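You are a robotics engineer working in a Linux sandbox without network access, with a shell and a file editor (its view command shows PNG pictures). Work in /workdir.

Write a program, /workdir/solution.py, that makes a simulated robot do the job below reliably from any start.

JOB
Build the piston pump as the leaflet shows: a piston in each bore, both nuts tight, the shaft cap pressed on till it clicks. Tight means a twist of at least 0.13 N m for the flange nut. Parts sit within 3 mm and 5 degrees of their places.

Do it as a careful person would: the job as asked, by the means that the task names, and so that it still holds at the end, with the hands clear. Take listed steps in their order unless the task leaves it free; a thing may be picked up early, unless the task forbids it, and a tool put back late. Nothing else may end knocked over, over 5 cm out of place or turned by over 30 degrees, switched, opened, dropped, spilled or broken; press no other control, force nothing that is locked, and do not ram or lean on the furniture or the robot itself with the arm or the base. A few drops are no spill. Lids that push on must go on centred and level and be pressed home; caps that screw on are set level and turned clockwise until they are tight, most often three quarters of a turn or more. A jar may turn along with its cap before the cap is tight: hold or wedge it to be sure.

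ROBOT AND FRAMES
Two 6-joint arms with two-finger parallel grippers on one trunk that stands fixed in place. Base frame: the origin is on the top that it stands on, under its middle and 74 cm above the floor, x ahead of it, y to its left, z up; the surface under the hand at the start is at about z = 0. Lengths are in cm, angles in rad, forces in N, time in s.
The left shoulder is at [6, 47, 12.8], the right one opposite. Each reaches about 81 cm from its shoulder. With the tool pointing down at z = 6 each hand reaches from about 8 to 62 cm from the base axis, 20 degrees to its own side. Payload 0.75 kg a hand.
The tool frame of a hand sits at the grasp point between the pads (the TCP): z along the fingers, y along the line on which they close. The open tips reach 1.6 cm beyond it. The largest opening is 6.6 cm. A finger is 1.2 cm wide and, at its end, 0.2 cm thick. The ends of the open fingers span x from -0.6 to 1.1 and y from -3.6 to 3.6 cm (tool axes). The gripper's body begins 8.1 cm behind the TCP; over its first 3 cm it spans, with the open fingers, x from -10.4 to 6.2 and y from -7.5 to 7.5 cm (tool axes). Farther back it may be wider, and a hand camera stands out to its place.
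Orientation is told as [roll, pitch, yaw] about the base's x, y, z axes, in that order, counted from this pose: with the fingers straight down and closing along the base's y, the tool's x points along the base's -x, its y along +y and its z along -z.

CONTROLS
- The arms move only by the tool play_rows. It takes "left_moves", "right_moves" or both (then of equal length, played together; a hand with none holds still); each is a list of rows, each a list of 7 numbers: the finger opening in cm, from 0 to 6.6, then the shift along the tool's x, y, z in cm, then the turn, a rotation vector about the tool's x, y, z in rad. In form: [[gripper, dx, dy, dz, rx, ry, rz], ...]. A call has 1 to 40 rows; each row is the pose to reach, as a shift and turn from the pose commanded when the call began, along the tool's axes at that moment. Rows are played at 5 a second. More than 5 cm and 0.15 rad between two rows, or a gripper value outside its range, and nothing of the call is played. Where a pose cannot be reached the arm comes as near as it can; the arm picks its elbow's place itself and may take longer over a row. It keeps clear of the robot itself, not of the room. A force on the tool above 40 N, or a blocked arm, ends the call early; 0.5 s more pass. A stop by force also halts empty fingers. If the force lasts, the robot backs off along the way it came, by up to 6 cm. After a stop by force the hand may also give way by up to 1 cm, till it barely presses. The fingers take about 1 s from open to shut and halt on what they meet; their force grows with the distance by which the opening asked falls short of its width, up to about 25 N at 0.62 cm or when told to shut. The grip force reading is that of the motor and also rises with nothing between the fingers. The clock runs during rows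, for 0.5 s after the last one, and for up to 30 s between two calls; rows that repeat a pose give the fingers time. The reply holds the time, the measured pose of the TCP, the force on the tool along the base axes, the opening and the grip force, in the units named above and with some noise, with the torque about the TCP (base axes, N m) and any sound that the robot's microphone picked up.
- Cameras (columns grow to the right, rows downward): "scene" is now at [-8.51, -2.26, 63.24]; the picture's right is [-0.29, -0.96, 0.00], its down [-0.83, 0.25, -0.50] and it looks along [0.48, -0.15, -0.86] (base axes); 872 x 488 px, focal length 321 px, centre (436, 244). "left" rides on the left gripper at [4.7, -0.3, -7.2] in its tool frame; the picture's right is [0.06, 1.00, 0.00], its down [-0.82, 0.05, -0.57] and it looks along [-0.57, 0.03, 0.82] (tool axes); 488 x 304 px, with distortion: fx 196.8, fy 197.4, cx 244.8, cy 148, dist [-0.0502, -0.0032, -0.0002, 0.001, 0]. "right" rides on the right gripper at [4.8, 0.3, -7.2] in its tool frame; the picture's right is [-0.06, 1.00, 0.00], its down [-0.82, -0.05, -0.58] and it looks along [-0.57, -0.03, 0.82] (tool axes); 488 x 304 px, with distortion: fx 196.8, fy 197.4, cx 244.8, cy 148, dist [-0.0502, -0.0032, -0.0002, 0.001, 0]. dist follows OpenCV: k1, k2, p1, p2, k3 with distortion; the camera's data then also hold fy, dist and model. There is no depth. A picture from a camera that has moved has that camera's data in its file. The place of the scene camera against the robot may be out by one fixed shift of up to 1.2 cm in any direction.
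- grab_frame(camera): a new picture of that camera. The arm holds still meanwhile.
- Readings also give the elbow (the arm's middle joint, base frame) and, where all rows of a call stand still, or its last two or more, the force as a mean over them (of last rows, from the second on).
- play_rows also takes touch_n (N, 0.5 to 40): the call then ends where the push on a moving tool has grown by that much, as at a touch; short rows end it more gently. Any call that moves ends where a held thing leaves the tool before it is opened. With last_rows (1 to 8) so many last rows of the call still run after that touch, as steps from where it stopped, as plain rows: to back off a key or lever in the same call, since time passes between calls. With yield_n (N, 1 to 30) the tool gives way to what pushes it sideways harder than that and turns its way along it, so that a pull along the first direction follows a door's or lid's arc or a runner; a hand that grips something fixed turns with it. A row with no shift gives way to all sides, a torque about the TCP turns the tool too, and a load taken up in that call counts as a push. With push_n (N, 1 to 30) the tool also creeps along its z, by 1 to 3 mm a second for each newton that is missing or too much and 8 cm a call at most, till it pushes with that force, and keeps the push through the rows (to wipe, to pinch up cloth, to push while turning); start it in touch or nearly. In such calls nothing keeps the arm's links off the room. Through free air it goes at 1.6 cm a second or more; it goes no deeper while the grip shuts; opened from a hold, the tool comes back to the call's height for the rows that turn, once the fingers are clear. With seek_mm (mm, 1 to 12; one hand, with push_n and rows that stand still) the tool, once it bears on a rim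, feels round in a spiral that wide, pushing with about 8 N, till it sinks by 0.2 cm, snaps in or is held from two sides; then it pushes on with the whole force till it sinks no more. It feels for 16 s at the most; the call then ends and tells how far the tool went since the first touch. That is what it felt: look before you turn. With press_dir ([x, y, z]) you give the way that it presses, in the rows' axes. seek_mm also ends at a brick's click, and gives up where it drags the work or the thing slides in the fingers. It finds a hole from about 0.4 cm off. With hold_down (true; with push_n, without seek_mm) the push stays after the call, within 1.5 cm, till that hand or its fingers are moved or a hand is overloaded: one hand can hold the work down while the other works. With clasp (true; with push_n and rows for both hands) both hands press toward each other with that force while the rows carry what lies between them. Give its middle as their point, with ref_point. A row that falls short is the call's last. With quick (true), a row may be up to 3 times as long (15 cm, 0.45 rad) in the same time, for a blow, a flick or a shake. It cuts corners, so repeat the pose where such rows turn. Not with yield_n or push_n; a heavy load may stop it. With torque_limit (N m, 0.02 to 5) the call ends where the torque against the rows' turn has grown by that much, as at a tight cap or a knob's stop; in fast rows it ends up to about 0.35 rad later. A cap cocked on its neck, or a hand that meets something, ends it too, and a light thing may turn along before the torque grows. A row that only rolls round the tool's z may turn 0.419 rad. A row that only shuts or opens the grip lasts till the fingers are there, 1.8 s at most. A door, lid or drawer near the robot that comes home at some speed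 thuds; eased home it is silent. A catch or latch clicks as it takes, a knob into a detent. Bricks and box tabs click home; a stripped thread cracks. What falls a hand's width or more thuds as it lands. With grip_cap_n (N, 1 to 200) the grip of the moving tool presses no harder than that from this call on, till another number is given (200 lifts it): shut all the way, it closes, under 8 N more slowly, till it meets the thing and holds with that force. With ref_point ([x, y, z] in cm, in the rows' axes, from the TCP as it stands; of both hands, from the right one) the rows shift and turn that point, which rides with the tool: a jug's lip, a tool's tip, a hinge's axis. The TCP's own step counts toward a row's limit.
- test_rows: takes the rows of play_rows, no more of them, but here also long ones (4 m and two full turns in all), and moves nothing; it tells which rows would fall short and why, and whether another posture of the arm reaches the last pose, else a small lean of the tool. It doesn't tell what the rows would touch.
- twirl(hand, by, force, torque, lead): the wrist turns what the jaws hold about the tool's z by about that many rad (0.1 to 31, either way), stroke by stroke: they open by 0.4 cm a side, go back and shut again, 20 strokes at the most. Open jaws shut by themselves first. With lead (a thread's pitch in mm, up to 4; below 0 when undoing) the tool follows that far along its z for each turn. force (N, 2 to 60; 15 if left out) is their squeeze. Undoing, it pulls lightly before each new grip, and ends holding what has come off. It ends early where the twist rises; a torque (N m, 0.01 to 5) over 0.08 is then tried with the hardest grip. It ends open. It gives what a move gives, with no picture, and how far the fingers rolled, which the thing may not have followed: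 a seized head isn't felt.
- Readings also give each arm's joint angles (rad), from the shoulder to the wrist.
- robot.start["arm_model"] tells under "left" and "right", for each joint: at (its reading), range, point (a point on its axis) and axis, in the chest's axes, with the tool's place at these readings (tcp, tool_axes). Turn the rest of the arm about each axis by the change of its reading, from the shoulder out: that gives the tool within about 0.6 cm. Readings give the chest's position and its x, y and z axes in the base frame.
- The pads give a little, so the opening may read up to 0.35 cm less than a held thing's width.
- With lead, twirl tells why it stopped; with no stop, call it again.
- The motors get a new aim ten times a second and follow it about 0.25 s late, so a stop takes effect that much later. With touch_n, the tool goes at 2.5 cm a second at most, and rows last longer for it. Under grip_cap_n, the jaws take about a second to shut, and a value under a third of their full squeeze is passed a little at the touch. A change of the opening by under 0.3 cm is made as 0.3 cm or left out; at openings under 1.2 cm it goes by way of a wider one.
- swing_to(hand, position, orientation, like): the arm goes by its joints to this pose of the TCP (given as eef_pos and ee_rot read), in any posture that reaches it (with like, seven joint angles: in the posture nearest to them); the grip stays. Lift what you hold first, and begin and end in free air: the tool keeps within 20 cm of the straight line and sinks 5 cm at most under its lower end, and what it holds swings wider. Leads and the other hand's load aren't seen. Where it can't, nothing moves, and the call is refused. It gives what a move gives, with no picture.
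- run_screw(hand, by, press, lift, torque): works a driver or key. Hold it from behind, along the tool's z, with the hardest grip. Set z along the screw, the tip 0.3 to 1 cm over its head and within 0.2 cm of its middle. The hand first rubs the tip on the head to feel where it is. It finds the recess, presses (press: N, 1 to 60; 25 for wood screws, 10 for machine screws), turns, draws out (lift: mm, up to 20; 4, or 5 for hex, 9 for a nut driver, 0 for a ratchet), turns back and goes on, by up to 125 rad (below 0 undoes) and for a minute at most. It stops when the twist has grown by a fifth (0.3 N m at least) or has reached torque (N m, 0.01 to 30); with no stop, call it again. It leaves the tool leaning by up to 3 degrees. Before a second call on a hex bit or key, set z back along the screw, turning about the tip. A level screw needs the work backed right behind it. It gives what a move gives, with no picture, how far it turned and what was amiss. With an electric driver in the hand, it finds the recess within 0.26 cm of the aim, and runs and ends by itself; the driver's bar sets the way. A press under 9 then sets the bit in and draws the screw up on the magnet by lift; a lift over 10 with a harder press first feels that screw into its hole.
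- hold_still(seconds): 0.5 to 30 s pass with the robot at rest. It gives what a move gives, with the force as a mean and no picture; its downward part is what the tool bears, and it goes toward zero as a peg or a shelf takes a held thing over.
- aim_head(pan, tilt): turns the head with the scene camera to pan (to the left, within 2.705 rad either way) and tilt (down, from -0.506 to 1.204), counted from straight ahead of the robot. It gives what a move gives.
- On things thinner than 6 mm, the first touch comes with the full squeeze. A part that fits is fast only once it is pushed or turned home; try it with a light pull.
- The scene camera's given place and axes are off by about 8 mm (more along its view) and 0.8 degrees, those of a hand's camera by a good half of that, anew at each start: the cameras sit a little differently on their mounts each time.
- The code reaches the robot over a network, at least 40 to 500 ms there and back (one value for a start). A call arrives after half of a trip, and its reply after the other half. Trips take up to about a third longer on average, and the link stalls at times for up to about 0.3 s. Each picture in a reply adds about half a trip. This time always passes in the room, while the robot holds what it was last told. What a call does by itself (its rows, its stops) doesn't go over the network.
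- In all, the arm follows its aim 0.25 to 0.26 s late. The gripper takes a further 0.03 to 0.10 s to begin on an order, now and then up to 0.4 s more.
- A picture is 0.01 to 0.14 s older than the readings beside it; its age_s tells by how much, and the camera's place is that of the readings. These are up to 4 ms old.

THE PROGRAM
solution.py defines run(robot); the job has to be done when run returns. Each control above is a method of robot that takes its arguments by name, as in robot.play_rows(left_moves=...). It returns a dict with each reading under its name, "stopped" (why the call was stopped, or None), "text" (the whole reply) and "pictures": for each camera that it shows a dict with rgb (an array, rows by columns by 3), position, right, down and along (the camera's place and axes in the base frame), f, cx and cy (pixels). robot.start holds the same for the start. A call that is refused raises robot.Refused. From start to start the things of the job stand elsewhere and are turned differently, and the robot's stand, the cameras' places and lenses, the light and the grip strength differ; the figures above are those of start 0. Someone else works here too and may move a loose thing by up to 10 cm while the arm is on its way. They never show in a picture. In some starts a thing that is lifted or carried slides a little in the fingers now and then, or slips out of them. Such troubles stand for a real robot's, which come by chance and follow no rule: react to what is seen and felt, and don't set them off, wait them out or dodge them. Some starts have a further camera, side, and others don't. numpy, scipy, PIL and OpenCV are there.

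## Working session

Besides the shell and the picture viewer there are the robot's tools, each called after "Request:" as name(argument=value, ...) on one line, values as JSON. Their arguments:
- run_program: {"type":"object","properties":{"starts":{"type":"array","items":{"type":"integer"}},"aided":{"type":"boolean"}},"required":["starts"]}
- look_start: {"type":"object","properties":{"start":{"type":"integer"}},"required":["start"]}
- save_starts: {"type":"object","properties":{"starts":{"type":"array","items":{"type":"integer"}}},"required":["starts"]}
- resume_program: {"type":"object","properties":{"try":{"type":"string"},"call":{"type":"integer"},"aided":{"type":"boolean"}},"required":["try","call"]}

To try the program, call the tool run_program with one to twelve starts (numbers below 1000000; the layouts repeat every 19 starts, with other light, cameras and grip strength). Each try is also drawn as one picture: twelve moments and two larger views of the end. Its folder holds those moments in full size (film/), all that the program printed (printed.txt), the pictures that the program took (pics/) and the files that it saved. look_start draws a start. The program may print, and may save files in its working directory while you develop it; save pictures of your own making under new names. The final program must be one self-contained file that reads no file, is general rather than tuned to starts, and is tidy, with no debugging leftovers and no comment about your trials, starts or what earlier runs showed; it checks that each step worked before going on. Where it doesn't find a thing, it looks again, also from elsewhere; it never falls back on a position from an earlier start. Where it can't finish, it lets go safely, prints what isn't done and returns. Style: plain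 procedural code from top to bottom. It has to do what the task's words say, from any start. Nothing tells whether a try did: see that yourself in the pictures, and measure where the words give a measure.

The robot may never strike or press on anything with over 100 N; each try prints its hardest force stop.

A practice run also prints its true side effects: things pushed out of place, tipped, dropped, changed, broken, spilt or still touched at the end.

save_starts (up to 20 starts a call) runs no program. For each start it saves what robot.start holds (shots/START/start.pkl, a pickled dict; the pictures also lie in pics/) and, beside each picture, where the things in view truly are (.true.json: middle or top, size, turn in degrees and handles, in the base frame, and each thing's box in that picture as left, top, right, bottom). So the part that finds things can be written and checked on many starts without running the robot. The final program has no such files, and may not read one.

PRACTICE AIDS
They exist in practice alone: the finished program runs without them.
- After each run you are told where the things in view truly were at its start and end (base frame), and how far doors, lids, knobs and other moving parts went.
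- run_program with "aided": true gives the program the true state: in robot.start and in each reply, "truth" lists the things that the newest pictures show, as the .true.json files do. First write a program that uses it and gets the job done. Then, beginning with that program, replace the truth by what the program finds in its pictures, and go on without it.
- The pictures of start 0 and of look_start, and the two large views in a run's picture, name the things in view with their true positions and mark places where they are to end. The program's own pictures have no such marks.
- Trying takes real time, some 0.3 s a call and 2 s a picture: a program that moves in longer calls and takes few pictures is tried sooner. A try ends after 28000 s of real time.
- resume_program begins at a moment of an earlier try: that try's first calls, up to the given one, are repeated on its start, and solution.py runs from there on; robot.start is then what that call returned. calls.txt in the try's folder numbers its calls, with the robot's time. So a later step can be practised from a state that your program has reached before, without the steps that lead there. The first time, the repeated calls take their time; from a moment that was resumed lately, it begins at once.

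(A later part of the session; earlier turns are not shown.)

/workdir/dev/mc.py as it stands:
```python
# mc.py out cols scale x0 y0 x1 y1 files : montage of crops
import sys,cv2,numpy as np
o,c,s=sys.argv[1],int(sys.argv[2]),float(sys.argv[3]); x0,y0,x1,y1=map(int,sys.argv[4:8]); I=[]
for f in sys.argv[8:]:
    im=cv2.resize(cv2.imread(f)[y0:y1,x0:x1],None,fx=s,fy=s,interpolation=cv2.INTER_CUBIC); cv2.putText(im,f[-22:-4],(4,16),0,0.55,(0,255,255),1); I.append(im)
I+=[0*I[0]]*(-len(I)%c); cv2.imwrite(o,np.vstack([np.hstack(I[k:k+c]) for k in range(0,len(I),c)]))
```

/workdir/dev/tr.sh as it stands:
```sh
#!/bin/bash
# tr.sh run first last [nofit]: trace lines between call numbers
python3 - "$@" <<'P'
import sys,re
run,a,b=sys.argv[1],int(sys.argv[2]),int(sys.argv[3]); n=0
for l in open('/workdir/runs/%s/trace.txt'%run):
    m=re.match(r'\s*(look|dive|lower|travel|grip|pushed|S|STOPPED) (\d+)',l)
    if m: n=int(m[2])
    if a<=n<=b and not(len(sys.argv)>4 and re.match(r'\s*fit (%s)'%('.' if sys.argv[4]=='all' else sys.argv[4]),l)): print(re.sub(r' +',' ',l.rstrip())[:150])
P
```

Request:
run_program(starts=[25,37,19,20,22,24,26,27])

```text
start 25: the program ran to its end; ended at 1069 s after 593 calls; force stops 0; side effects: none; picture: runs/060_start25/film.png
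truly, at the start (base frame, cm): valve plate middle [29.0, -44.7, 2.7], turned 96.0 degrees; cylinder barrel middle [61.4, 1.3, 2.5], turned 121.0 degrees; guide collar middle [64.0, 13.9, 1.9], turned 104.0 degrees; retainer plate middle [28.1, -36.2, 2.6], turned 96.0 degrees; piston middle [50.8, -43.9, 3.6], turned 57.0 degrees; piston middle [53.0, -40.6, 3.6], turned 57.0 degrees; piston middle [55.1, -37.2, 3.6], turned 57.0 degrees; piston middle [57.3, -33.8, 3.6], turned 57.0 degrees; piston middle [48.5, -40.1, 3.6], turned 57.0 degrees; piston middle [50.7, -36.7, 3.6], turned 57.0 degrees; piston middle [52.8, -33.4, 3.6], turned 57.0 degrees; drive shaft middle [61.4, 24.6, 6.6], turned 104.0 degrees; thrust plate middle [27.2, -27.8, 2.7], turned 96.0 degrees; shaft bearing middle [62.9, 19.3, 1.8], turned 104.0 degrees; pump housing middle [40.6, 12.7, 4.9], turned 72.0 degrees; shaft cap middle [66.5, 24.8, 2.2], turned 104.0 degrees
truly, at the end (base frame, cm): valve plate middle [46.5, -10.0, 4.3], turned 87.0 degrees; cylinder barrel middle [46.5, -10.0, 7.1], turned 42.0 degrees; guide collar middle [46.5, -10.0, 9.3], turned 58.0 degrees; retainer plate middle [46.5, -10.0, 9.8], turned 92.0 degrees; piston middle [47.5, -11.8, 8.1], turned 93.0 degrees; piston middle [48.6, -10.3, 8.1], turned 98.0 degrees; piston middle [46.4, -7.9, 8.1], turned 84.0 degrees; piston middle [44.8, -8.8, 8.1], turned 90.0 degrees; piston middle [44.5, -10.5, 8.1], turned 84.0 degrees; piston middle [45.7, -11.9, 8.1], turned 23.0 degrees; drive shaft middle [46.5, -10.0, 11.0], turned 43.0 degrees; thrust plate middle [27.1, -27.8, 2.7], turned 96.0 degrees; shaft bearing middle [62.7, 19.4, 1.8], turned 104.0 degrees; pump housing middle [40.6, 12.7, 4.9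], turned 72.0 degrees; flange nut middle [68.5, 15.2, 1.9], turned 104.0 degrees; flange nut middle [67.3, 20.1, 1.9], turned 104.0 degrees
Stopped, because the shaft does not go home. Not done: shaft, thrust plate, bearing, housing, nuts, cap
34 FOUND piston rack None [ 52.08 -37.76   0.    -0.     0.     1.  ]
592 FAIL shaft Stuck('the shaft does not go home') [('press_in', 1951)]
593 END OK

start 37: the program ran to its end; ended at 1708 s after 854 calls; force stops 0; side effects: none; picture: runs/060_start37/film.png
truly, at the start (base frame, cm): valve plate middle [33.3, -33.5, 2.7], turned 117.0 degrees; cylinder barrel middle [27.8, 13.4, 2.5], turned 133.0 degrees; guide collar middle [9.7, 20.3, 1.9], turned 112.0 degrees; retainer plate middle [29.4, -26.0, 2.6], turned 117.0 degrees; piston middle [45.5, -4.9, 3.6], turned 154.0 degrees; piston middle [41.9, -3.1, 3.6], turned 154.0 degrees; piston middle [38.3, -1.4, 3.6], turned 154.0 degrees; piston middle [34.7, 0.4, 3.6], turned 154.0 degrees; piston middle [41.9, -7.6, 3.6], turned 154.0 degrees; piston middle [38.4, -5.9, 3.6], turned 154.0 degrees; piston middle [34.8, -4.1, 3.6], turned 154.0 degrees; drive shaft middle [5.6, 30.5, 6.6], turned 112.0 degrees; thrust plate middle [25.4, -18.4, 2.7], turned 117.0 degrees; shaft bearing middle [7.9, 25.5, 1.8], turned 112.0 degrees; pump housing middle [-8.0, 14.6, 4.9], turned 165.0 degrees; flange nut middle [14.2, 22.1, 1.9], turned 112.0 degrees
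truly, at the end (base frame, cm): drive shaft middle [18.7, -2.5, 11.0], turned 106.0 degrees; pump housing middle [18.8, -2.6, 8.9], turned 135.0 degrees; flange nut middle [13.9, 2.3, 5.9], turned 155.0 degrees; flange nut middle [23.5, -7.3, 5.9], turned 138.0 degrees; shaft cap middle [18.7, -2.5, 15.8], turned 141.0 degrees; plate holder middle [29.3, -26.0, 1.4], turned 117.0 degrees
32 FOUND piston rack None [38.83 -4.12 -0.    0.    0.    2.69]
35 FOUND shaft rack None [ 9.22 26.31  0.    0.   -0.    1.96]
37 FOUND barrel None [27.38 13.46 -0.    0.    0.    0.53]
851 TEXT heard: snap
854 END OK

start 19: the program ran to its end; ended at 127 s after 80 calls; force stops 0; side effects: none; picture: runs/060_start19/film.png
truly, at the start (base frame, cm): valve plate middle [43.1, 32.2, 2.7], turned -99.0 degrees; cylinder barrel middle [9.4, -13.6, 2.5], turned -91.0 degrees; guide collar middle [19.4, -20.8, 1.9], turned -91.0 degrees; retainer plate middle [41.8, 23.8, 2.6], turned -99.0 degrees; piston middle [5.6, 26.7, 3.6], turned -106.0 degrees; piston middle [4.5, 22.9, 3.6], turned -106.0 degrees; piston middle [3.4, 19.0, 3.6], turned -106.0 degrees; piston middle [2.3, 15.2, 3.6], turned -106.0 degrees; drive shaft middle [19.2, -31.8, 6.6], turned -91.0 degrees; thrust plate middle [40.5, 15.4, 2.7], turned -99.0 degrees; shaft bearing middle [19.1, -26.3, 1.8], turned -91.0 degrees; pump housing middle [31.3, -31.8, 4.9], turned -99.0 degrees; flange nut middle [14.6, -20.7, 1.9], turned -91.0 degrees; flange nut middle [14.5, -25.7, 1.9], turned -91.0 degrees; shaft cap middle [14.2, -30.6, 2.2], turned -91.0 degrees; shaft holder middle [17.1, -26.2, 2.0], turned -91.0 degrees
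truly, at the end (base frame, cm): valve plate middle [43.1, 32.2, 2.7], turned -99.0 degrees; cylinder barrel middle [9.4, -13.6, 2.5], turned -91.0 degrees; guide collar middle [19.4, -20.8, 1.9], turned -91.0 degrees; retainer plate middle [41.8, 23.8, 2.6], turned -99.0 degrees; piston middle [5.6, 26.7, 3.6], turned -106.0 degrees; piston middle [4.5, 22.9, 3.6], turned -106.0 degrees; piston middle [3.4, 19.0, 3.6], turned -106.0 degrees; piston middle [2.3, 15.2, 3.6], turned -106.0 degrees; drive shaft middle [19.2, -31.8, 6.6], turned -91.0 degrees; thrust plate middle [40.5, 15.4, 2.7], turned -99.0 degrees; shaft bearing middle [19.1, -26.3, 1.8], turned -91.0 degrees; pump housing middle [31.3, -31.8, 4.9], turned -99.0 degrees; flange nut middle [14.6, -20.7, 1.9], turned -91.0 degrees; flange nut middle [14.5, -25.7, 1.9], turned -91.0 degrees; shaft cap middle [14.2, -30.6, 2.2], turned -91.0 degrees; plate holder middle [41.8, 23.8, 1.4], turned -99.0 degrees
Stopped, because the plate rack was not found. Not done: valve plate, barrel, collar, retainer, piston in bore 1, piston in bore 6, piston in bore 2, piston in bore 5, piston in bore 7, piston in bore 3, shaft, thrust plate, bearing, housing, nuts, cap
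80 END OK

start 20: the program ran to its end; ended at 1491 s after 894 calls; force stops 1, the hardest at 40 N; side effects: none; picture: runs/060_start20/film.png
truly, at the start (base frame, cm): valve plate middle [44.5, 35.6, 2.7], turned -88.0 degrees; cylinder barrel middle [15.8, -10.8, 2.5], turned -86.0 degrees; guide collar middle [26.6, -25.2, 1.9], turned -125.0 degrees; retainer plate middle [44.8, 27.1, 2.6], turned -88.0 degrees; piston middle [7.7, 27.0, 3.6], turned -78.0 degrees; piston middle [8.5, 23.1, 3.6], turned -78.0 degrees; piston middle [10.2, 15.3, 3.6], turned -78.0 degrees; piston middle [13.7, 18.1, 3.6], turned -78.0 degrees; drive shaft middle [20.3, -34.3, 6.6], turned -125.0 degrees; thrust plate middle [45.1, 18.6, 2.7], turned -88.0 degrees; shaft bearing middle [23.3, -29.6, 1.8], turned -125.0 degrees; pump housing middle [46.8, -22.3, 4.9], turned -81.0 degrees; flange nut middle [22.6, -22.5, 1.9], turned -125.0 degrees; flange nut middle [19.8, -26.6, 1.9], turned -125.0 degrees; shaft holder middle [21.6, -28.5, 2.0], turned -125.0 degrees; plate holder middle [44.8, 27.1, 1.4], turned -88.0 degrees
truly, at the end (base frame, cm): valve plate middle [28.5, 5.0, 4.3], turned -90.0 degrees; cylinder barrel middle [28.5, 5.0, 7.1], turned -90.0 degrees; guide collar middle [28.5, 5.1, 9.3], turned -115.0 degrees; retainer plate middle [28.5, 5.0, 9.8], turned -141.0 degrees; piston middle [26.5, 5.5, 8.1], turned -66.0 degrees; piston middle [30.2, 3.7, 8.1], turned -127.0 degrees; drive shaft middle [28.5, 5.0, 11.0], turned -96.0 degrees; thrust plate middle [28.5, 5.0, 10.7], turned -123.0 degrees; shaft bearing middle [28.5, 5.0, 11.6], turned -115.0 degrees; pump housing middle [28.6, 5.0, 8.9], turned -90.0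 degrees; flange nut middle [28.5, -1.8, 5.9], turned -129.0 degrees; flange nut middle [28.5, 11.8, 5.9], turned -107.0 degrees; shaft cap middle [28.5, 4.9, 15.8], turned -106.0 degrees; shaft holder middle [21.5, -28.5, 2.0], turned -125.0 degrees; plate holder middle [44.7, 27.2, 1.4], turned -88.0 degrees
222 MISHAP piston 1 ['press_in', 'press', 'check_seats'] 
226 FOUND piston 1 barrel [30.86  5.45  5.19  0.02  0.02  0.11]
316 MISHAP piston 2 ['press_in', 'press', 'check_seats'] 
320 FOUND piston 2 barrel [29.64  7.07  5.73  0.    0.01  0.21]
820 STOPPED 820 stopped in row 3 (left hand): the force on the tool passed its limit at 40 N (the readings
891 TEXT heard: snap
894 END OK

start 22: the program ran to its end; ended at 424 s after 189 calls; force stops 0; side effects: none; picture: runs/060_start22/film.png
truly, at the start (base frame, cm): valve plate middle [41.5, 23.5, 2.7], turned -90.0 degrees; cylinder barrel middle [22.5, -19.0, 2.5], turned -109.0 degrees; guide collar middle [22.3, -32.8, 1.9], turned -62.0 degrees; retainer plate middle [41.6, 15.0, 2.6], turned -90.0 degrees; drive shaft middle [27.4, -42.5, 6.6], turned -62.0 degrees; thrust plate middle [41.6, 6.5, 2.7], turned -90.0 degrees; shaft bearing middle [24.7, -37.7, 1.8], turned -62.0 degrees; pump housing middle [41.8, -31.8, 4.9], turned -98.0 degrees; flange nut middle [18.1, -35.0, 1.9], turned -62.0 degrees; flange nut middle [20.4, -39.4, 1.9], turned -62.0 degrees; shaft cap middle [22.5, -43.9, 2.2], turned -62.0 degrees; plate holder middle [41.6, 15.0, 1.4], turned -90.0 degrees; piston holder middle [15.1, 20.9, 1.5], turned -115.0 degrees; leaflet middle [64.4, -4.6, 13.3], turned -101.0 degrees; shaft holder middle [22.9, -38.6, 2.0], turned -62.0 degrees
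truly, at the end (base frame, cm): valve plate middle [28.5, -5.0, 4.3], turned -90.0 degrees; cylinder barrel middle [28.5, -5.0, 7.1], turned -90.0 degrees; guide collar middle [28.5, -5.0, 9.3], turned -48.0 degrees; retainer plate middle [28.5, -5.0, 9.8], turned -90.0 degrees; drive shaft middle [27.4, -42.5, 6.6], turned -62.0 degrees; thrust plate middle [41.6, 6.5, 2.7], turned -89.0 degrees; shaft bearing middle [24.7, -37.7, 1.8], turned -62.0 degrees; pump housing middle [41.8, -31.8, 4.9], turned -98.0 degrees; flange nut middle [18.1, -35.0, 1.9], turned -62.0 degrees; flange nut middle [20.4, -39.4, 1.9], turned -62.0 degrees; shaft cap middle [22.5, -43.9, 2.2], turned -62.0 degrees; shaft holder middle [22.9, -38.7, 2.0], turned -62.0 degrees
Stopped, because the piston 1 was not found. Not done: piston in bore 1, piston in bore 6, piston in bore 2, piston in bore 5, piston in bore 7, piston in bore 3, shaft, thrust plate, bearing, housing, nuts, cap
32 FOUND shaft rack None [ 23.19 -38.44   0.     0.     0.    -1.09]
121 MISHAP piston 1 ['carry', 'take', 'check_place'] [14.04 13.2   1.21]
188 FAIL piston in bore 1 Stuck('the piston 1 was not found') [('fit_pistons', 1960), ('press_in', 1944), ('install', 1873), ('find', 1537)]
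189 END OK

start 24: the program ran to its end; ended at 1519 s after 855 calls; force stops 2, the hardest at 46 N; side effects: none; picture: runs/060_start24/film.png
truly, at the start (base frame, cm): valve plate middle [42.3, 31.3, 2.7], turned -79.0 degrees; cylinder barrel middle [15.0, -2.3, 2.5], turned -94.0 degrees; guide collar middle [25.2, -16.8, 1.9], turned -129.0 degrees; retainer plate middle [43.8, 22.9, 2.6], turned -79.0 degrees; drive shaft middle [18.2, -25.4, 6.6], turned -129.0 degrees; thrust plate middle [45.4, 14.6, 2.7], turned -79.0 degrees; shaft bearing middle [21.5, -21.0, 1.8], turned -129.0 degrees; pump housing middle [44.4, -18.8, 4.9], turned -110.0 degrees; flange nut middle [21.4, -13.8, 1.9], turned -129.0 degrees; flange nut middle [18.3, -17.7, 1.9], turned -129.0 degrees; shaft cap middle [15.0, -21.4, 2.2], turned -129.0 degrees; shaft holder middle [20.0, -19.7, 2.0], turned -129.0 degrees; plate holder middle [43.8, 22.9, 1.4], turned -79.0 degrees; piston holder middle [9.7, 23.2, 1.5], turned -102.0 degrees
truly, at the end (base frame, cm): valve plate middle [28.5, 5.0, 4.3], turned -91.0 degrees; cylinder barrel middle [28.5, 5.0, 7.1], turned -90.0 degrees; guide collar middle [28.5, 5.0, 9.3], turned -128.0 degrees; retainer plate middle [28.5, 5.0, 9.8], turned -92.0 degrees; drive shaft middle [28.5, 5.0, 11.0], turned -124.0 degrees; thrust plate middle [28.5, 5.0, 10.7], turned -152.0 degrees; shaft bearing middle [28.6, 5.0, 11.6], turned -103.0 degrees; pump housing middle [28.5, 5.1, 8.9], turned -90.0 degrees; flange nut middle [28.5, -1.8, 5.9], turned -129.0 degrees; flange nut middle [28.5, 11.8, 5.9], turned -93.0 degrees; shaft cap middle [28.6, 5.0, 15.8], turned -112.0 degrees; plate holder middle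 [43.8, 22.9, 1.4], turned -79.0 degrees
530 FOUND housing None [ 43.94 -18.86   0.05  -0.    -0.     1.23]
684 MISHAP nut 2 ['install', 'carry', 'take'] [ 18.02 -17.62   1.2 ]
694 FOUND nut 2 None [ 18.24 -17.68   1.1   -0.    -0.     0.76]
718 STOPPED 718 stopped in row 5 (left hand): the force on the tool passed its limit at 46 N (the readings
731 STOPPED 731 stopped in row 4 (left hand): the force on the tool passed its limit at 43 N (the readings
852 TEXT heard: snap
855 END OK

start 26: the program ran to its end; ended at 857 s after 487 calls; force stops 0; side effects: none; picture: runs/060_start26/film.png
truly, at the start (base frame, cm): valve plate middle [37.0, 20.9, 2.7], turned -61.0 degrees; cylinder barrel middle [25.8, -19.5, 2.5], turned -121.0 degrees; guide collar middle [15.0, -21.7, 1.9], turned -119.0 degrees; retainer plate middle [41.2, 13.5, 2.6], turned -61.0 degrees; piston middle [7.3, 24.3, 3.6], turned -91.0 degrees; piston middle [7.3, 20.3, 3.6], turned -91.0 degrees; piston middle [7.2, 16.3, 3.6], turned -91.0 degrees; piston middle [7.2, 12.3, 3.6], turned -91.0 degrees; piston middle [11.3, 22.2, 3.6], turned -91.0 degrees; piston middle [11.2, 18.2, 3.6], turned -91.0 degrees; piston middle [11.2, 14.2, 3.6], turned -91.0 degrees; drive shaft middle [9.7, -31.3, 6.6], turned -119.0 degrees; thrust plate middle [45.4, 6.1, 2.7], turned -61.0 degrees; shaft bearing middle [12.2, -26.4, 1.8], turned -119.0 degrees; pump housing middle [40.2, -23.3, 4.9], turned -84.0 degrees; flange nut middle [10.8, -19.4, 1.9], turned -119.0 degrees
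truly, at the end (base frame, cm): valve plate middle [28.5, -5.0, 4.3], turned -90.0 degrees; cylinder barrel middle [28.5, -5.0, 7.1], turned -90.0 degrees; guide collar middle [28.5, -4.9, 9.3], turned -121.0 degrees; retainer plate middle [28.4, -4.9, 9.8], turned -90.0 degrees; piston middle [29.4, -3.1, 8.1], turned -74.0 degrees; piston middle [27.5, -3.1, 8.1], turned -37.0 degrees; piston middle [26.4, -4.5, 8.1], turned -105.0 degrees; piston middle [26.8, -6.3, 8.1], turned -117.0 degrees; piston middle [28.5, -7.0, 8.1], turned -105.0 degrees; piston middle [30.1, -6.3, 8.1], turned -71.0 degrees; piston middle [30.5, -4.5, 8.1], turned -82.0 degrees; drive shaft middle [28.5, -5.0, 11.0], turned -136.0 degrees; thrust plate middle [45.4, 6.2, 2.7], turned -61.0 degrees; shaft bearing middle [12.2, -26.4, 1.8], turned -119.0 degrees; pump housing middle [40.2, -23.3, 4.9], turned -84.0 degrees; flange nut middle [10.8, -19.4, 1.9], turned -119.0 degrees
Stopped, because the shaft does not go home. Not done: shaft, thrust plate, bearing, housing, nuts, cap
441 FOUND shaft barrel [28.33 -5.28  5.06 -0.04  0.01  0.97]
457 MISHAP shaft ['press_in', 'press', 'check_seats'] 
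463 FOUND shaft barrel [28.2  -5.38  5.07 -0.04  0.02  0.75]
467 MISHAP shaft ['carry', 'take', 'check_place'] [28.41 -5.15  9.78]
473 FOUND shaft barrel [28.3  -5.32  5.   -0.04  0.02  0.92]
486 FAIL shaft Stuck('the shaft does not go home') [('press_in', 1951)]
487 END OK

start 27: the program ran to its end; ended at 1709 s after 853 calls; force stops 0; side effects: none; picture: runs/060_start27/film.png
truly, at the start (base frame, cm): valve plate middle [44.0, 32.8, 2.7], turned -96.0 degrees; cylinder barrel middle [18.5, -1.9, 2.5], turned -83.0 degrees; guide collar middle [16.6, -22.9, 1.9], turned -91.0 degrees; retainer plate middle [43.1, 24.4, 2.6], turned -96.0 degrees; drive shaft middle [16.4, -33.9, 6.6], turned -91.0 degrees; thrust plate middle [42.3, 15.9, 2.7], turned -96.0 degrees; shaft bearing middle [16.3, -28.4, 1.8], turned -91.0 degrees; pump housing middle [45.5, -20.4, 4.9], turned -99.0 degrees; flange nut middle [11.8, -22.9, 1.9], turned -91.0 degrees; shaft cap middle [11.4, -32.9, 2.2], turned -91.0 degrees; shaft holder middle [14.3, -28.4, 2.0], turned -91.0 degrees; plate holder middle [43.1, 24.4, 1.4], turned -96.0 degrees; piston holder middle [10.1, 25.5, 1.5], turned -90.0 degrees
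truly, at the end (base frame, cm): valve plate middle [28.5, 5.0, 4.3], turned -90.0 degrees; cylinder barrel middle [28.5, 5.0, 7.1], turned -90.0 degrees; guide collar middle [28.4, 5.0, 9.3], turned -96.0 degrees; retainer plate middle [28.5, 5.0, 9.8], turned -141.0 degrees; drive shaft middle [28.5, 5.0, 11.0], turned 28.0 degrees; thrust plate middle [28.5, 5.0, 10.7], turned -76.0 degrees; shaft bearing middle [28.5, 5.0, 11.6], turned -86.0 degrees; pump housing middle [28.4, 5.0, 8.9], turned -90.0 degrees; flange nut middle [28.5, -1.8, 5.9], turned -69.0 degrees; flange nut middle [28.5, 11.8, 5.9], turned -45.0 degrees; shaft cap middle [28.5, 5.0, 15.8], turned 23.0 degrees; shaft holder middle [14.2, -28.4, 2.0], turned -91.0 degrees; plate holder middle [43.1, 24.5, 1.4], turned -96.0 degrees
68 MISHAP barrel ['carry', 'take', 'check_place'] [17.94 -2.09 -0.06]
72 FOUND barrel None [12.71  4.65  0.    0.    0.    0.33]
465 STOPPED 465 stopped in row 6 (right hand): the held thing left the tool; the commanded pose is now the
465 MISHAP bearing ['slide', 'follow', 'send'] [ 15.48 -28.73   5.23]
474 FOUND bearing None [ 15.49 -29.02   1.23   0.01  -0.    -0.02]
850 TEXT heard: snap
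853 END OK
```

```bash
cd /workdir/dev; cp -r src src_v9; grep -n "PUT shaft" ../runs/060_start26/trace.txt ../runs/060_start25/trace.txt | head; awk '/STEP 10/{f=1} f' ../runs/060_start26/trace.txt | grep -v "fit \(ev\|base\|retainer\|barrel\|LOSE\|plate\|piston\|housing\|right\|left\)" | sed 's/  */ /g' | cut -c1-130 | sed -n '14,110p'
```

```text
../runs/060_start26/trace.txt:1098:PUT shaft barrel [0.   0.   1.   0.   0.   2.84]
../runs/060_start25/trace.txt:1251:PUT shaft None [35.  -6.   0.   0.   0.   1.2]
../runs/060_start25/trace.txt:1305:PUT shaft barrel [0.   0.   1.   0.   0.   1.94]
 fit shaft 0.59/0.85 [-0.01 -0.04 -0.01 -0. -0. -0.09]
 dive 388 [ 0.2 1.1 -0.8] rot [ 4. 2. -0.] n 4 trim [-3. -3. 3. 1. -1. -6.]
 dive 389 [-0.3 -0.2 -0.3] rot [ 5. -0. -2.] n 5 trim [-3. -4. 4. 2. -2. -5.]
 grip 390 0 -> width 1.5 force 28.0
 slide 391 [ 9.59 -31.46 13.01]
 look 392 right
 fit shaft 0.60/0.90 [ 0.11 0.18 0.01 0.03 -0.02 -0. ]
 fit shaft 0.60/0.90 [ 0.1 0.18 0.01 0.03 -0.02 -0. ]
 fit shaft 0.61/0.90 [-0.13 0.09 0.38 0. 0.06 0.03]
 hold True [-0.48 -0.07 -7.88 0.05 0.02 2.84]
PUT shaft barrel [0. 0. 1. 0. 0. 2.84]
 travel 393 right [28.45 -5.03 20.91] miss [0.05 0.18 0.14] t 713.2
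 look 394 right
 fit shaft 0.55/0.89 [-0.01 -0. -0.02 0. -0. 0. ]
 fit shaft 0.57/0.89 [-0.04 -0.01 -0.04 0. -0. 0. ]
 fit shaft 0.57/0.89 [-0.05 -0.01 -0.05 0. -0. 0.01]
 hold True [-0.47 -0.07 -7.9 0.05 0.02 2.84]
 dive 395 [-0.3 -0.4 -1.2] rot [-2. 3. 0.] n 1 trim [ -0. 4. -10. 1. 9. -0.]
 look 396 right
 fit shaft 0.49/0.89 [-0.05 -0.01 -0.01 -0. 0. 0. ]
 fit shaft 0.51/0.89 [-0.24 -0.06 -0.08 -0. 0.01 0. ]
 fit shaft 0.58/0.89 [-0.57 -0.16 0.36 -0.04 0.11 -0.06]
 hold True [-0.42 -0.07 -7.91 0.05 0.02 2.84]
 dive 397 [1.4 0.6 0.7] rot [-3. -0. -4.] n 2 trim [-0. 3. -7. 0. 9. 1.]
 dive 398 [0.5 0.4 0.3] rot [ 1. -2. -1.] n 3 trim [-0. 2. -5. 0. 7. 2.]
 dive 399 [-0.3 -0. -0. ] rot [ 1. -1. 0.] n 3 trim [-0. 2. -5. 0. 7. 2.]
 lower 400 [28.4 -5.15 16.67] lag [-0.4 0.1 1.3] [2.3, 3.6, 0.6]
 lower 401 [28.46 -5.09 15.76] lag [ 0. -0.1 -0.3] [1.3, 1.9, 1.6]
 lower 402 [28.42 -5.11 14.89] lag [-0.3 0.1 -0.5] [4.1, 7.9, 0.7]
 lower 403 [28.49 -5.06 14.11] lag [ 0.4 -0.2 0.2] [0.2, 1.3, 3.1]
 lower 404 [28.43 -5.06 13.72] lag [0.5 0. 0.9] [4.5, 8.1, 0.2]
 lower 405 [28.47 -5.09 13.52] lag [ 0.7 -0.4 1.4] [4.6, 8.9, 2.3]
 pushed 405 left -0.12 [ 0.5 -0.3 -1.2]
 look 406 right
 fit shaft 0.44/0.62 [ 0.21 -0.04 0.04 0. -0.03 0. ]
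 fit shaft 0.46/0.62 [ 0.21 -0.07 0.05 -0. -0.03 -0. ]
 fit shaft 0.51/0.62 [-1.23 -0.24 0.26 -0.03 0.14 -0.03]
 hold True [-0.61 0.03 -7.86 0.09 0.02 2.84]
 grip 407 2.8 -> width 2.82 force 0.0
 slide 408 [28.33 -5.21 19.77]
 rests shaft [ 0. 0. 0.1 -0. 0. -0. ]
PRESS ['shaft']
 travel 409 right [28.6 -4.88 21.65] miss [ 0.12 0.13 -0.02] t 736.9
 look 410 right
 fit shaft 0.81/0.75 [ 0.06 0.04 -0.73 -0.02 0.02 -0.14]
 fit shaft 0.73/0.75 [ 0.04 0.05 -1.43 -0.01 0.02 -0.01]
 fit shaft 0.65/0.73 [ 0. 0.05 -1.32 -0.01 -0.01 -0.16]
 fit shaft 0.65/0.72 [-0.16 0.03 -0.87 -0. -0.03 -0.35]
 fit shaft 0.60/0.70 [ 0. 0.1 0.29 -0.01 0. -0.01]
 fit shaft 0.61/0.63 [-0.05 0.04 0.01 0.02 -0.22 -0.28]
 onseat shaft True [ 0. 0.09 3.57 -0. 0. -0.01]
 dive 411 [ 0.1 -0.1 0.8] rot [-7. 5. 1.] n 1 trim [ -0. 8. -10. 1. 11. -1.]
 look 412 right
 fit shaft 0.38/0.87 [-0.03 -0.01 0.14 -0. -0.01 -0.09]
 dive 413 [0.3 0.2 0. ] rot [ 2. -0. 1.] n 2 trim [-0. 6. -7. 1. 9. -2.]
 lower 414 [28.52 -4.76 21.34] lag [ 0.4 0.5 -0.9] [4.7, 9.4, 3.6]
 lower 415 [28.62 -4.86 20.44] lag [ 0.2 -0.5 -1. ] [4.8, 9.2, 3.3]
 lower 416 [28.4 -4.72 19.6 ] lag [ 0.3 1.7 -0.4] [4.6, 9.4, 3.0]
 lower 417 [28.78 -4.9 18.8 ] lag [ 0.6 -1.5 -0. ] [4.5, 8.9, 3.2]
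 lower 418 [28.39 -4.77 18.19] lag [0.2 1.1 0.4] [4.4, 8.7, 3.8]
 lower 419 [28.54 -4.82 18.2 ] lag [0.4 0.5 2.7] [3.8, 9.0, 5.1]
 lower 420 [28.58 -4.78 18.2 ] lag [1.1 0.4 5. ] [3.1, 3.8, 16.0]
 lower 421 [28.61 -4.77 18.22] lag [1.5 0.2 7.4] [0.4, 0.7, 14.5]
 pushed 421 left 0.06 [ 1.2 -0.3 0.6]
 slide 422 [28.49 -4.9 21.67]
 look 423 right
 fit shaft 0.75/0.75 [-0.02 0.02 -0.7 -0. 0.01 0.49]
 fit shaft 0.58/0.71 [-0.06 -0. -0.8 0.01 -0.02 -0.32]
 fit shaft 0.62/0.71 [-0.13 0.06 -1.15 0.01 -0.02 -0.04]
 fit shaft 0.42/0.70 [-0. 0. -0.24 0.01 0.01 -0.24]
 fit shaft 0.46/0.57 [ 0.02 -0.01 -0. 0. 0.01 -0.17]
 fit shaft 0.61/0.58 [ 0.06 -0.01 0.04 -0.01 -0.24 0.11]
 onseat shaft True [-0. 0. 2.22 0.01 0. -0.24]
 pressed False
PRESS ['shaft']
 travel 424 right [28.73 -4.57 23.77] miss [-0.01 0.14 -0.01] t 758.7
 look 425 right
 fit shaft 0.71/0.75 [ 0.01 0.1 -1.1 0. 0. 0.35]
 fit shaft 0.62/0.80 [-0.07 0.06 -1.8 -0. 0.01 -0.35]
 fit shaft 0.54/0.85 [-0.12 0.05 -0.52 0.01 -0.04 -0.4 ]
 fit shaft 0.37/0.90 [-0. 0.04 0.15 -0.02 -0. -0.22]
 fit shaft 0.43/0.87 [-0.05 0.05 -0.13 -0.01 -0.01 -0.28]
 fit shaft 0.29/0.87 [ 0.04 0.09 -0. 0.02 -0.02 0.25]
 onseat shaft True [-0.11 0.05 1.12 0.01 -0.04 -0.39]
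 dive 426 [0.3 0.2 0. ] rot [ 1. -1. -1.] n 3 trim [-0. 6. -6. 1. 8. -2.]
 look 427 right
 fit shaft 0.51/0.70 [ 0. -0.02 -0.49 0. 0.01 0.04]
 dive 428 [-0. 0.2 0.3] rot [ 1. -1. 0.] n 4 trim [-0. 5. -6. 1. 8. -2.]
 lower 429 [28.4 -4.95 18.58] lag [0.2 0.7 0.6] [4.8, 8.5, 3.7]
 lower 430 [28.54 -5.12 18.22] lag [-0.5 -0.9 1. ] [3.2, 7.2, 2.7]
 lower 431 [28.52 -5.06 18.25] lag [-0.4 -1.4 3.7] [-1.4, -3.9, 7.6]
 lower 432 [28.52 -4.97 18.22] lag [ 0.4 -1. 5.9] [1.6, 1.5, 14.8]
 lower 433 [28.55 -4.92 18.26] lag [ 1.2 -0.9 8.7] [3.1, 4.0, 18.1]
 pushed 433 left 0.10 [ 1.4 -0.5 1. ]
 slide 434 [28.47 -5.06 23.77]
 look 435 right
 fit shaft 0.69/0.75 [ 0. 0.04 -0.86 0.01 0.01 0.23]
```

```bash
cd /workdir/dev; cat redo.py; R=../runs/060_start26; python3 mc.py /tmp/a.jpg 4 0.75 300 0 800 520 $R/o396.jpg $R/o406.jpg $R/o410.jpg $R/o412.jpg $R/o423.jpg $R/o425.jpg $R/o427.jpg $R/o435.jpg
```

```text
"""redo.py SRC RUN: replays a whole run's log offline with the code it ran, and saves the state at each look."""
import sys,glob,pickle,types,os
src,run_=sys.argv[1:3]
exec(compile(''.join(open(f).read() for f in sorted(glob.glob('/workdir/dev/%s/*.py'%src))),'src','exec'))
L=pickle.load(open('/workdir/runs/%s/log.pkl'%run_,'rb')); pos=[0]; S={}
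class Refused(Exception): pass
def mk(n):
    def f(**kw):
        pos[0]+=1; m,k,r=L[pos[0]]
        assert m==n,(pos,m,n)
        if isinstance(r,str): raise Refused(r)
        return r
    return f
robot=types.SimpleNamespace(start=L[0][2],Refused=Refused,**{n:mk(n) for n in('play_rows','grab_frame','swing_to','hold_still')})
_look=look
def look(hand):
    v=_look(hand); f=sys._getframe(1); chain=[]
    while f: chain.append((f.f_code.co_name,{k:x for k,x in f.f_locals.items() if k in('name','share','pistons','names')})); f=f.f_back
    S[pos[0]]=(hand,chain[:-1],pickle.dumps((ARMS,BODIES,{k:x for k,x in STATE.items() if k!='robot'})),L[pos[0]][2]['pictures'][hand])
    return v
try: run(robot)
except Exception as e: print('diverged',pos,repr(e))
print(run_,pos,len(L),len(S)); pickle.dump(S,open('/workdir/runs/%s/states.pkl'%run_,'wb'))
```

View /tmp/a.jpg

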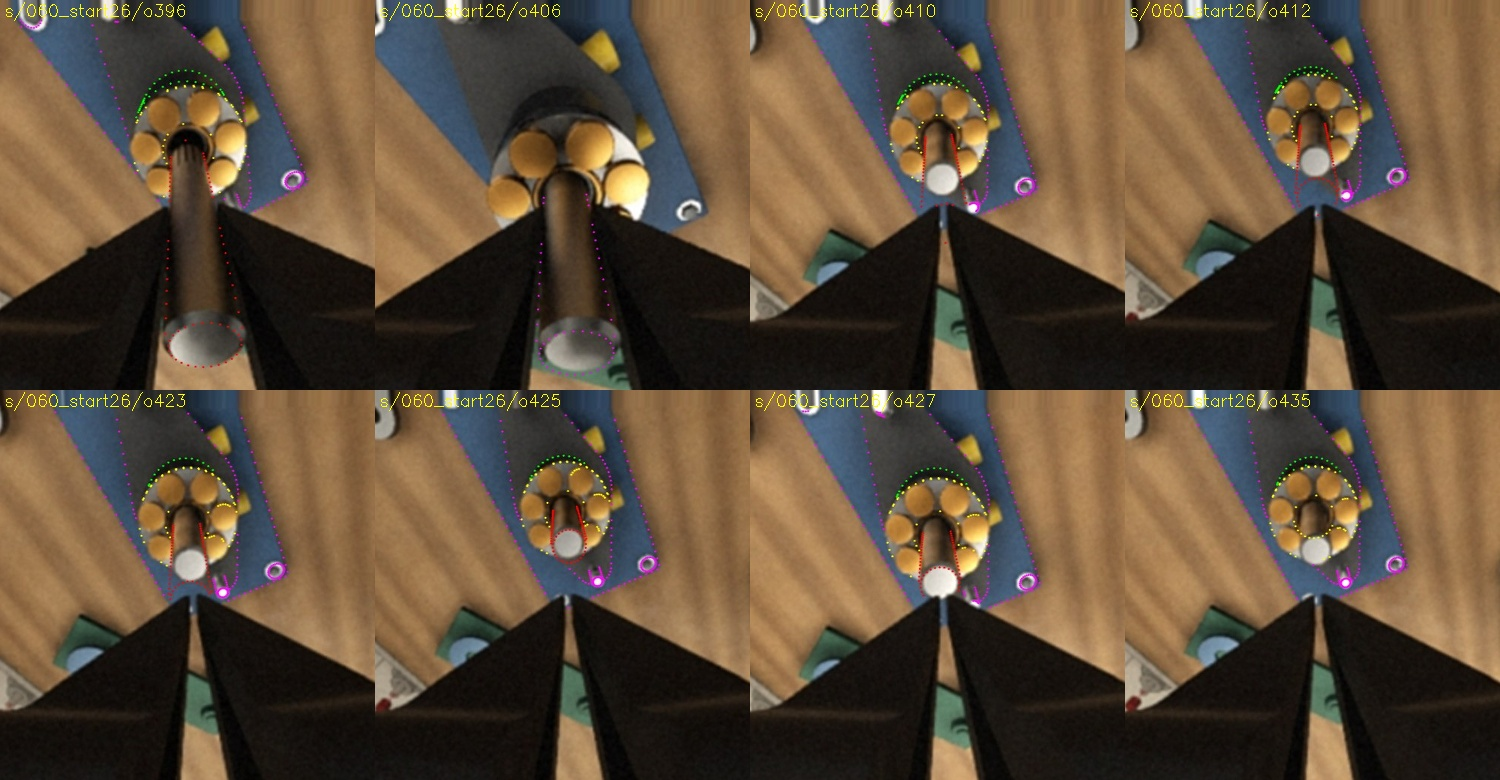

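```bash
cd /workdir/dev; (for r in 19 22 26 25 20 24 27 37; do echo 060_start$r; done | OMP_NUM_THREADS=1 xargs -P2 -n1 python3 redo.py src_v9 > /tmp/redo.log 2>&1 &) ; grep -v "fit ev" ../runs/060_start19/trace.txt | grep "look\|plate rack\|LOOK" | sed 's/  */ /g' | cut -c1-100 | head -50;  ./tr.sh 060_start22 116 135 'ev|base|barrel|housing|shaft rack|plate rack' | head -60
```

```text
 look 6 left
 look 8 left
 fit plate rack 0.67/0.50 [-0.01 -0.12 0.25 -0. -0. -0. ]
 fit plate rack 0.85/0.50 [ 0.01 0.11 0.26 0. 0. -0. ]
 look 10 left
 look 12 left
 look 14 left
 look 16 left
 look 19 right
 look 21 right
 fit plate rack 0.49/0.70 [ 0.87 -0.06 -0.03 -0. 0. 0.01]
 fit plate rack 0.51/0.71 [-0.9 0.06 -0.04 -0. -0. 0. ]
 look 23 right
 look 25 right
 fit plate rack 0.55/0.69 [ 0.9 -0.13 -0.02 0. 0. 0. ]
 fit plate rack 0.56/0.70 [-0.9 0.12 -0.01 -0. -0. 0. ]
 look 27 right
 look 29 right
 LOOK AT [44.3 28.61 0. ] 24 0
 look 32 left
 fit plate rack 0.81/0.32 [ 0.08 -0.11 0.09 -0. 0. 0. ]
 fit plate rack 0.83/0.41 [-0.08 0.1 0.12 0. 0. 0. ]
 look 34 left
 look 36 left
 look 38 left
 look 40 left
 look 42 left
 look 44 left
 fit plate rack 0.86/0.26 [-0.05 -0.22 0. 0. -0. 0. ]
 fit plate rack 0.89/0.35 [0.06 0.21 0.01 0. 0. 0.01]
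 look 46 left
 fit plate rack 0.64/0.52 [-0. -0.14 0.12 -0. -0. 0. ]
 fit plate rack 0.80/0.52 [-0. 0.14 0.14 0. 0. -0. ]
 look 48 left
 look 50 left
 look 52 left
 LOOK AT [42.39 15.86 0. ] 24 0
 look 54 left
 look 56 left
 look 59 right
 look 61 right
 look 63 right
 look 65 right
 fit plate rack 0.51/0.68 [ 0.87 -0.05 -0.02 0. 0. 0. ]
 fit plate rack 0.59/0.68 [-0.87 0.05 0.02 0. 0. 0. ]
 look 67 right
 look 69 right
 look 71 right
 fit plate rack 0.51/0.69 [ 1.01 -0.16 -0.01 -0. 0. -0. ]
 fit plate rack 0.51/0.69 [-1.04 0.17 -0.01 -0. -0. -0. ]
 look 116 left
 fit retainer 0.77/1.00 [ 0.01 0.01 -0.01 0. -0.01 -0. ]
 fit retainer 0.77/1.00 [ 0.01 0.01 -0.02 0.01 -0.01 -0. ]
 fit retainer 0.77/1.00 [ 0.02 0.01 -0.02 0.01 -0.01 -0. ]
 hold True [-0.46 0. -1.5 -0.11 0.27 -0.75]
 grip 117 6.6 -> width 6.6 force 0.1
 slide 118 [28.83 -4.62 14.25]
 look 119 left
 fit retainer 0.81/0.96 [ 0.01 0.1 0.08 -0.01 -0. 0.01]
 fit retainer 0.82/0.96 [ 0. 0.09 0.1 -0.01 -0. 0.01]
 fit retainer 0.83/1.00 [-0. -0. 0.01 -0. 0. -0. ]
 rests retainer [ 0.06 0.05 0.06 -0. -0. 0.03]
== checkpoint s3 call 119 t 234.3 cpu 17
STEP 4 piston in bore 1
TAKE piston 1 left tilt 0.30 [14.04 13.2 1.21]
 travel 120 left [14.12 12.97 14.17] miss [ 0.01 0.15 -0.14] t 238.7
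 look 121 left
 fit left fingers 0.73/1.00 [-0. -0. -0. -0. 0. -0.]
 fit piston 1 0.12/0.72 [-0.3 0.07 0.04 0. 0. 0. ]
 fit piston 1 0.14/0.72 [-0.28 0.18 -0. -0. 0.01 -0. ]
!! MISHAP piston 1 ['carry', 'take', 'check_place'] [14.04 13.2 1.21]
== checkpoint mishap121 call 121 t 238.7 cpu 18
 fit LOSE piston 1
 grip 122 4.2 -> width 4.2 force 0.1
 slide 123 [14.01 13.04 18.22]
 LOOK AT [14.04 13.2 0. ] 24 0
 travel 124 left [11.96 21.95 24. ] miss [ 0. -0.06 0.06] t 245.1
 look 125 left
 fit piston rack 0.58/1.00 [-0.11 -0.05 0.14 -0. 0. -0. ]
 fit piston 1 0.09/0.75 [ 0.21 0.12 -0.06 -0.01 0.01 -0. ]
 fit LOSE piston 1
 LOOK AT [23.04 13.2 0. ] 24 0
 travel 126 left [18.99 21.23 24. ] miss [-0.15 0.04 -0.21] t 248.8
 look 127 left
 fit piston rack 0.67/0.95 [0.02 0.04 0.02 0. 0. 0. ]
 fit piston 1 0.07/0.74 [ 0.21 -0.01 -0.03 -0. 0.01 0. ]
 fit LOSE piston 1
 LOOK AT [ 5.04 13.2 0. ] 24 0
 travel 128 left [ 5.3 22.19 24. ] miss [-0. -0.01 -0.18] t 253.3
 look 129 left
 fit piston rack 0.56/0.99 [-0.18 -0.11 0.08 -0. 0. -0. ]
 fit piston 1 0.11/0.64 [-0.03 0.04 -0. -0. 0. -0. ]
 fit LOSE piston 1
 LOOK AT [14.04 25.2 0. ] 24 0
 travel 130 left [10.93 33.64 24. ] miss [-0.12 -0.07 -0.12] t 257.9
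 look 131 left
 fit piston rack 0.57/1.00 [-0.04 0.04 -0.03 0. 0. -0. ]
 fit piston 1 0.03/0.77 [-0.03 0.04 0. -0. -0. -0. ]
 fit LOSE piston 1
 LOOK AT [14.04 1.2 0. ] 24 0
 travel 132 left [12.49 10.06 24. ] miss [ 0.04 -0.15 0.1 ] t 263.0
 look 133 left
 fit piston 1 0.14/0.82 [-0.18 0.09 0.02 -0. -0.01 0. ]
 fit LOSE piston 1
 travel 134 left [ 9.31 9.14 36. ] miss [ 0.09 -0.04 -0. ] t 267.5
 look 135 left
 fit LOSE piston 1
```

```bash
cd /workdir/dev; R=../runs/060_start19; S=../runs/060_start22; python3 mc.py /tmp/a.jpg 3 0.5 0 0 1080 672 $R/o006.jpg $R/o008.jpg $R/o032.jpg $R/o044.jpg $R/o046.jpg $R/o054.jpg $S/o121.jpg $S/o125.jpg $S/o127.jpg; grep SURVEY $S/trace.txt | sed 's/array//g; s/  */ /g'
```

```text
 SURVEY [('base', ([28.92, -4.77, -1.58])), ('plate rack', ([42.08, 15.28, -1.57])), ('piston rack', ([14.8 , 19.44, 1.14])), ('shaft rack', ([ 23.19, -38.44, -1.09])), ('barrel', ([ 22.88, -18.69, 0.78])), ('housing', ([ 42.18, -31.64, 1.42])), ('leaflet', ([55.54, -2.6 , -1.77]))]
```

View /tmp/a.jpg

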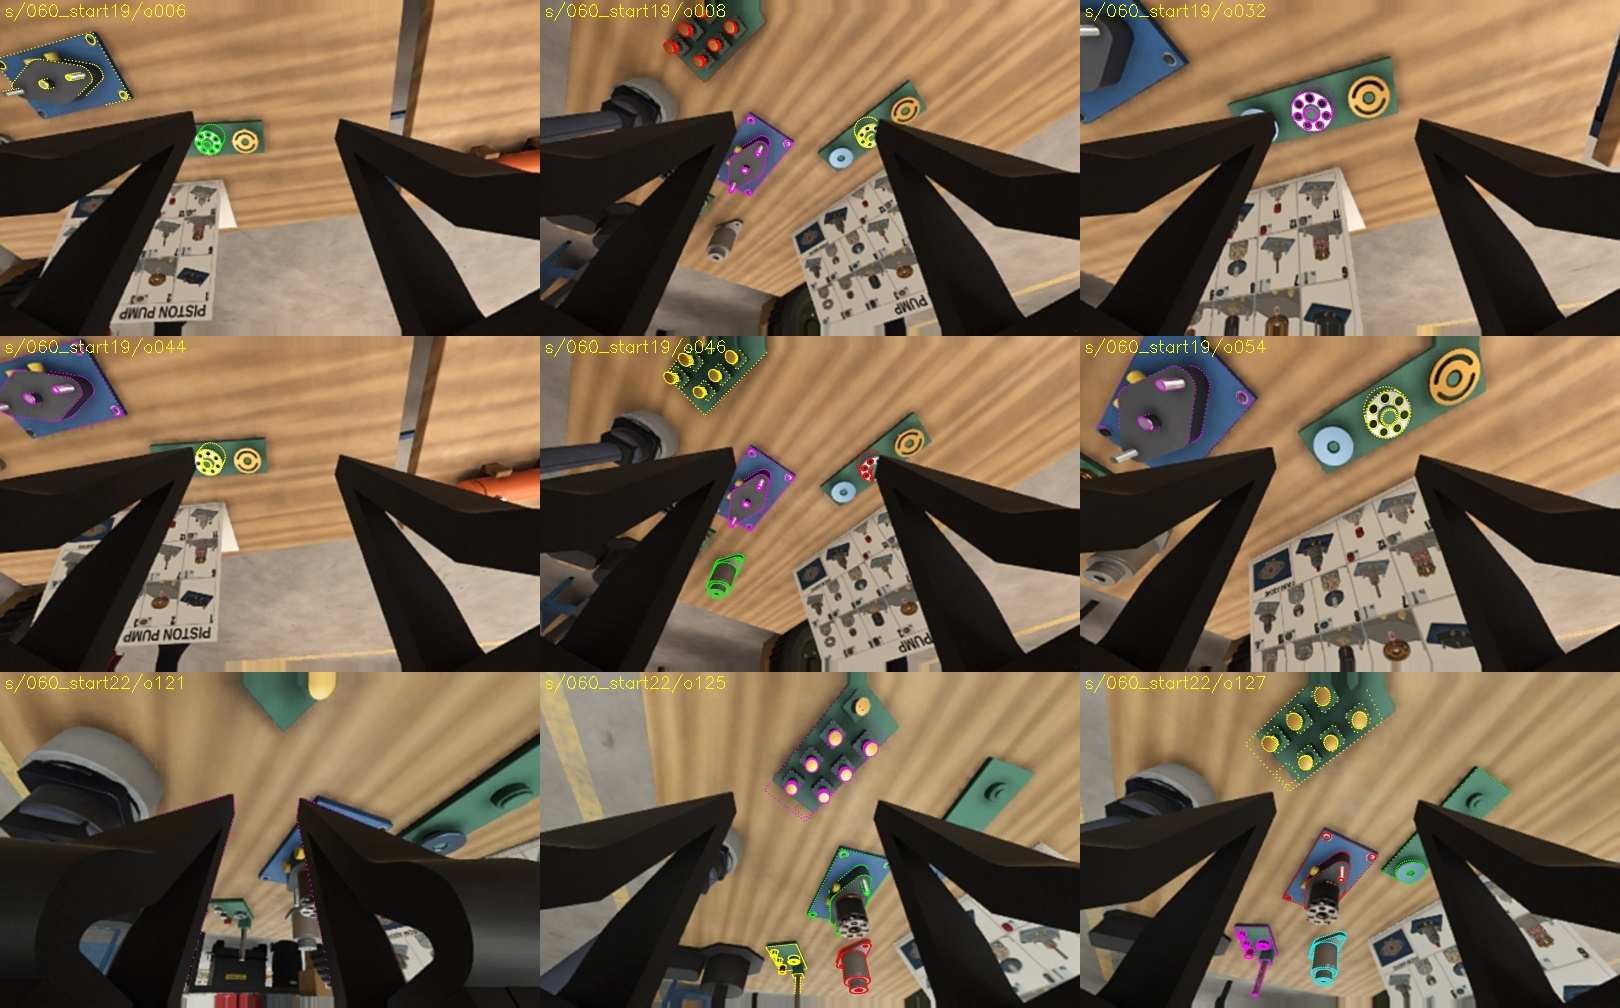

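```bash
cd /workdir/dev; ./tr.sh 060_start22 0 33 'ev|base|barrel|housing|shaft rack|plate rack' | grep -B1 "piston rack" | grep -v "^--" | head -30; cat s4.py; cat /tmp/redo.log
```

```text
 look 8 left
 fit piston rack 0.60/0.97 [-0.48 -2.35 -0.02 0. 0. 0.01]
 fit piston rack 0.31/0.95 [ 0.57 -1.61 -0.22 0.01 -0. 0.02]
 look 10 left
 fit piston rack 0.56/1.00 [-0.54 -0.81 0.1 -0. 0. 0. ]
 look 23 right
 fit piston rack 0.40/1.00 [-0.09 -0.07 -0.08 -0. 0. 0. ]
!! FOUND shaft rack None [ 23.19 -38.44 0. 0. 0. -1.09]
 SURVEY [('base', array([28.92, -4.77, -1.58])), ('plate rack', array([42.08, 15.28, -1.57])), ('piston rack', array([14.8 , 19.44, 1.14])), ('shaft r
from lib import *
for run in sys.argv[1:]:
    L=pickle.load(open('/workdir/runs/%s/log.pkl'%run,'rb')); reset(L[0][2]); k=0
    for m,kw,r in L[1:32]:
        if isinstance(r,str): continue
        if m=='grab_frame':
            survey(view_of(kw['camera'],r['pictures'][kw['camera']])); k+=1
            if k==12: break
        else: note(r)
    print(run,[(n[:5],*np.round(twist(pose_of(n))[[0,1,5]],1).tolist()) for n in LANDMARKS if n in BODIES and n in RACKS],
      [(n,[(round(float(m),2),*p[:2].round().tolist()) for m,q,p in sorted(STATE['leads'],key=lambda l:-l[0]) if q==n][:2]) for n in LANDMARKS if n not in BODIES])
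Stopped, because the plate rack was not found. Not done: valve plate, barrel, collar, retainer, piston in bore 1, piston in bore 6, piston in bore 2, piston in bore 5, piston in bore 7, piston in bore 3, shaft, thrust plate, bearing, housing, nuts, cap
060_start19 [80] 81 36
```

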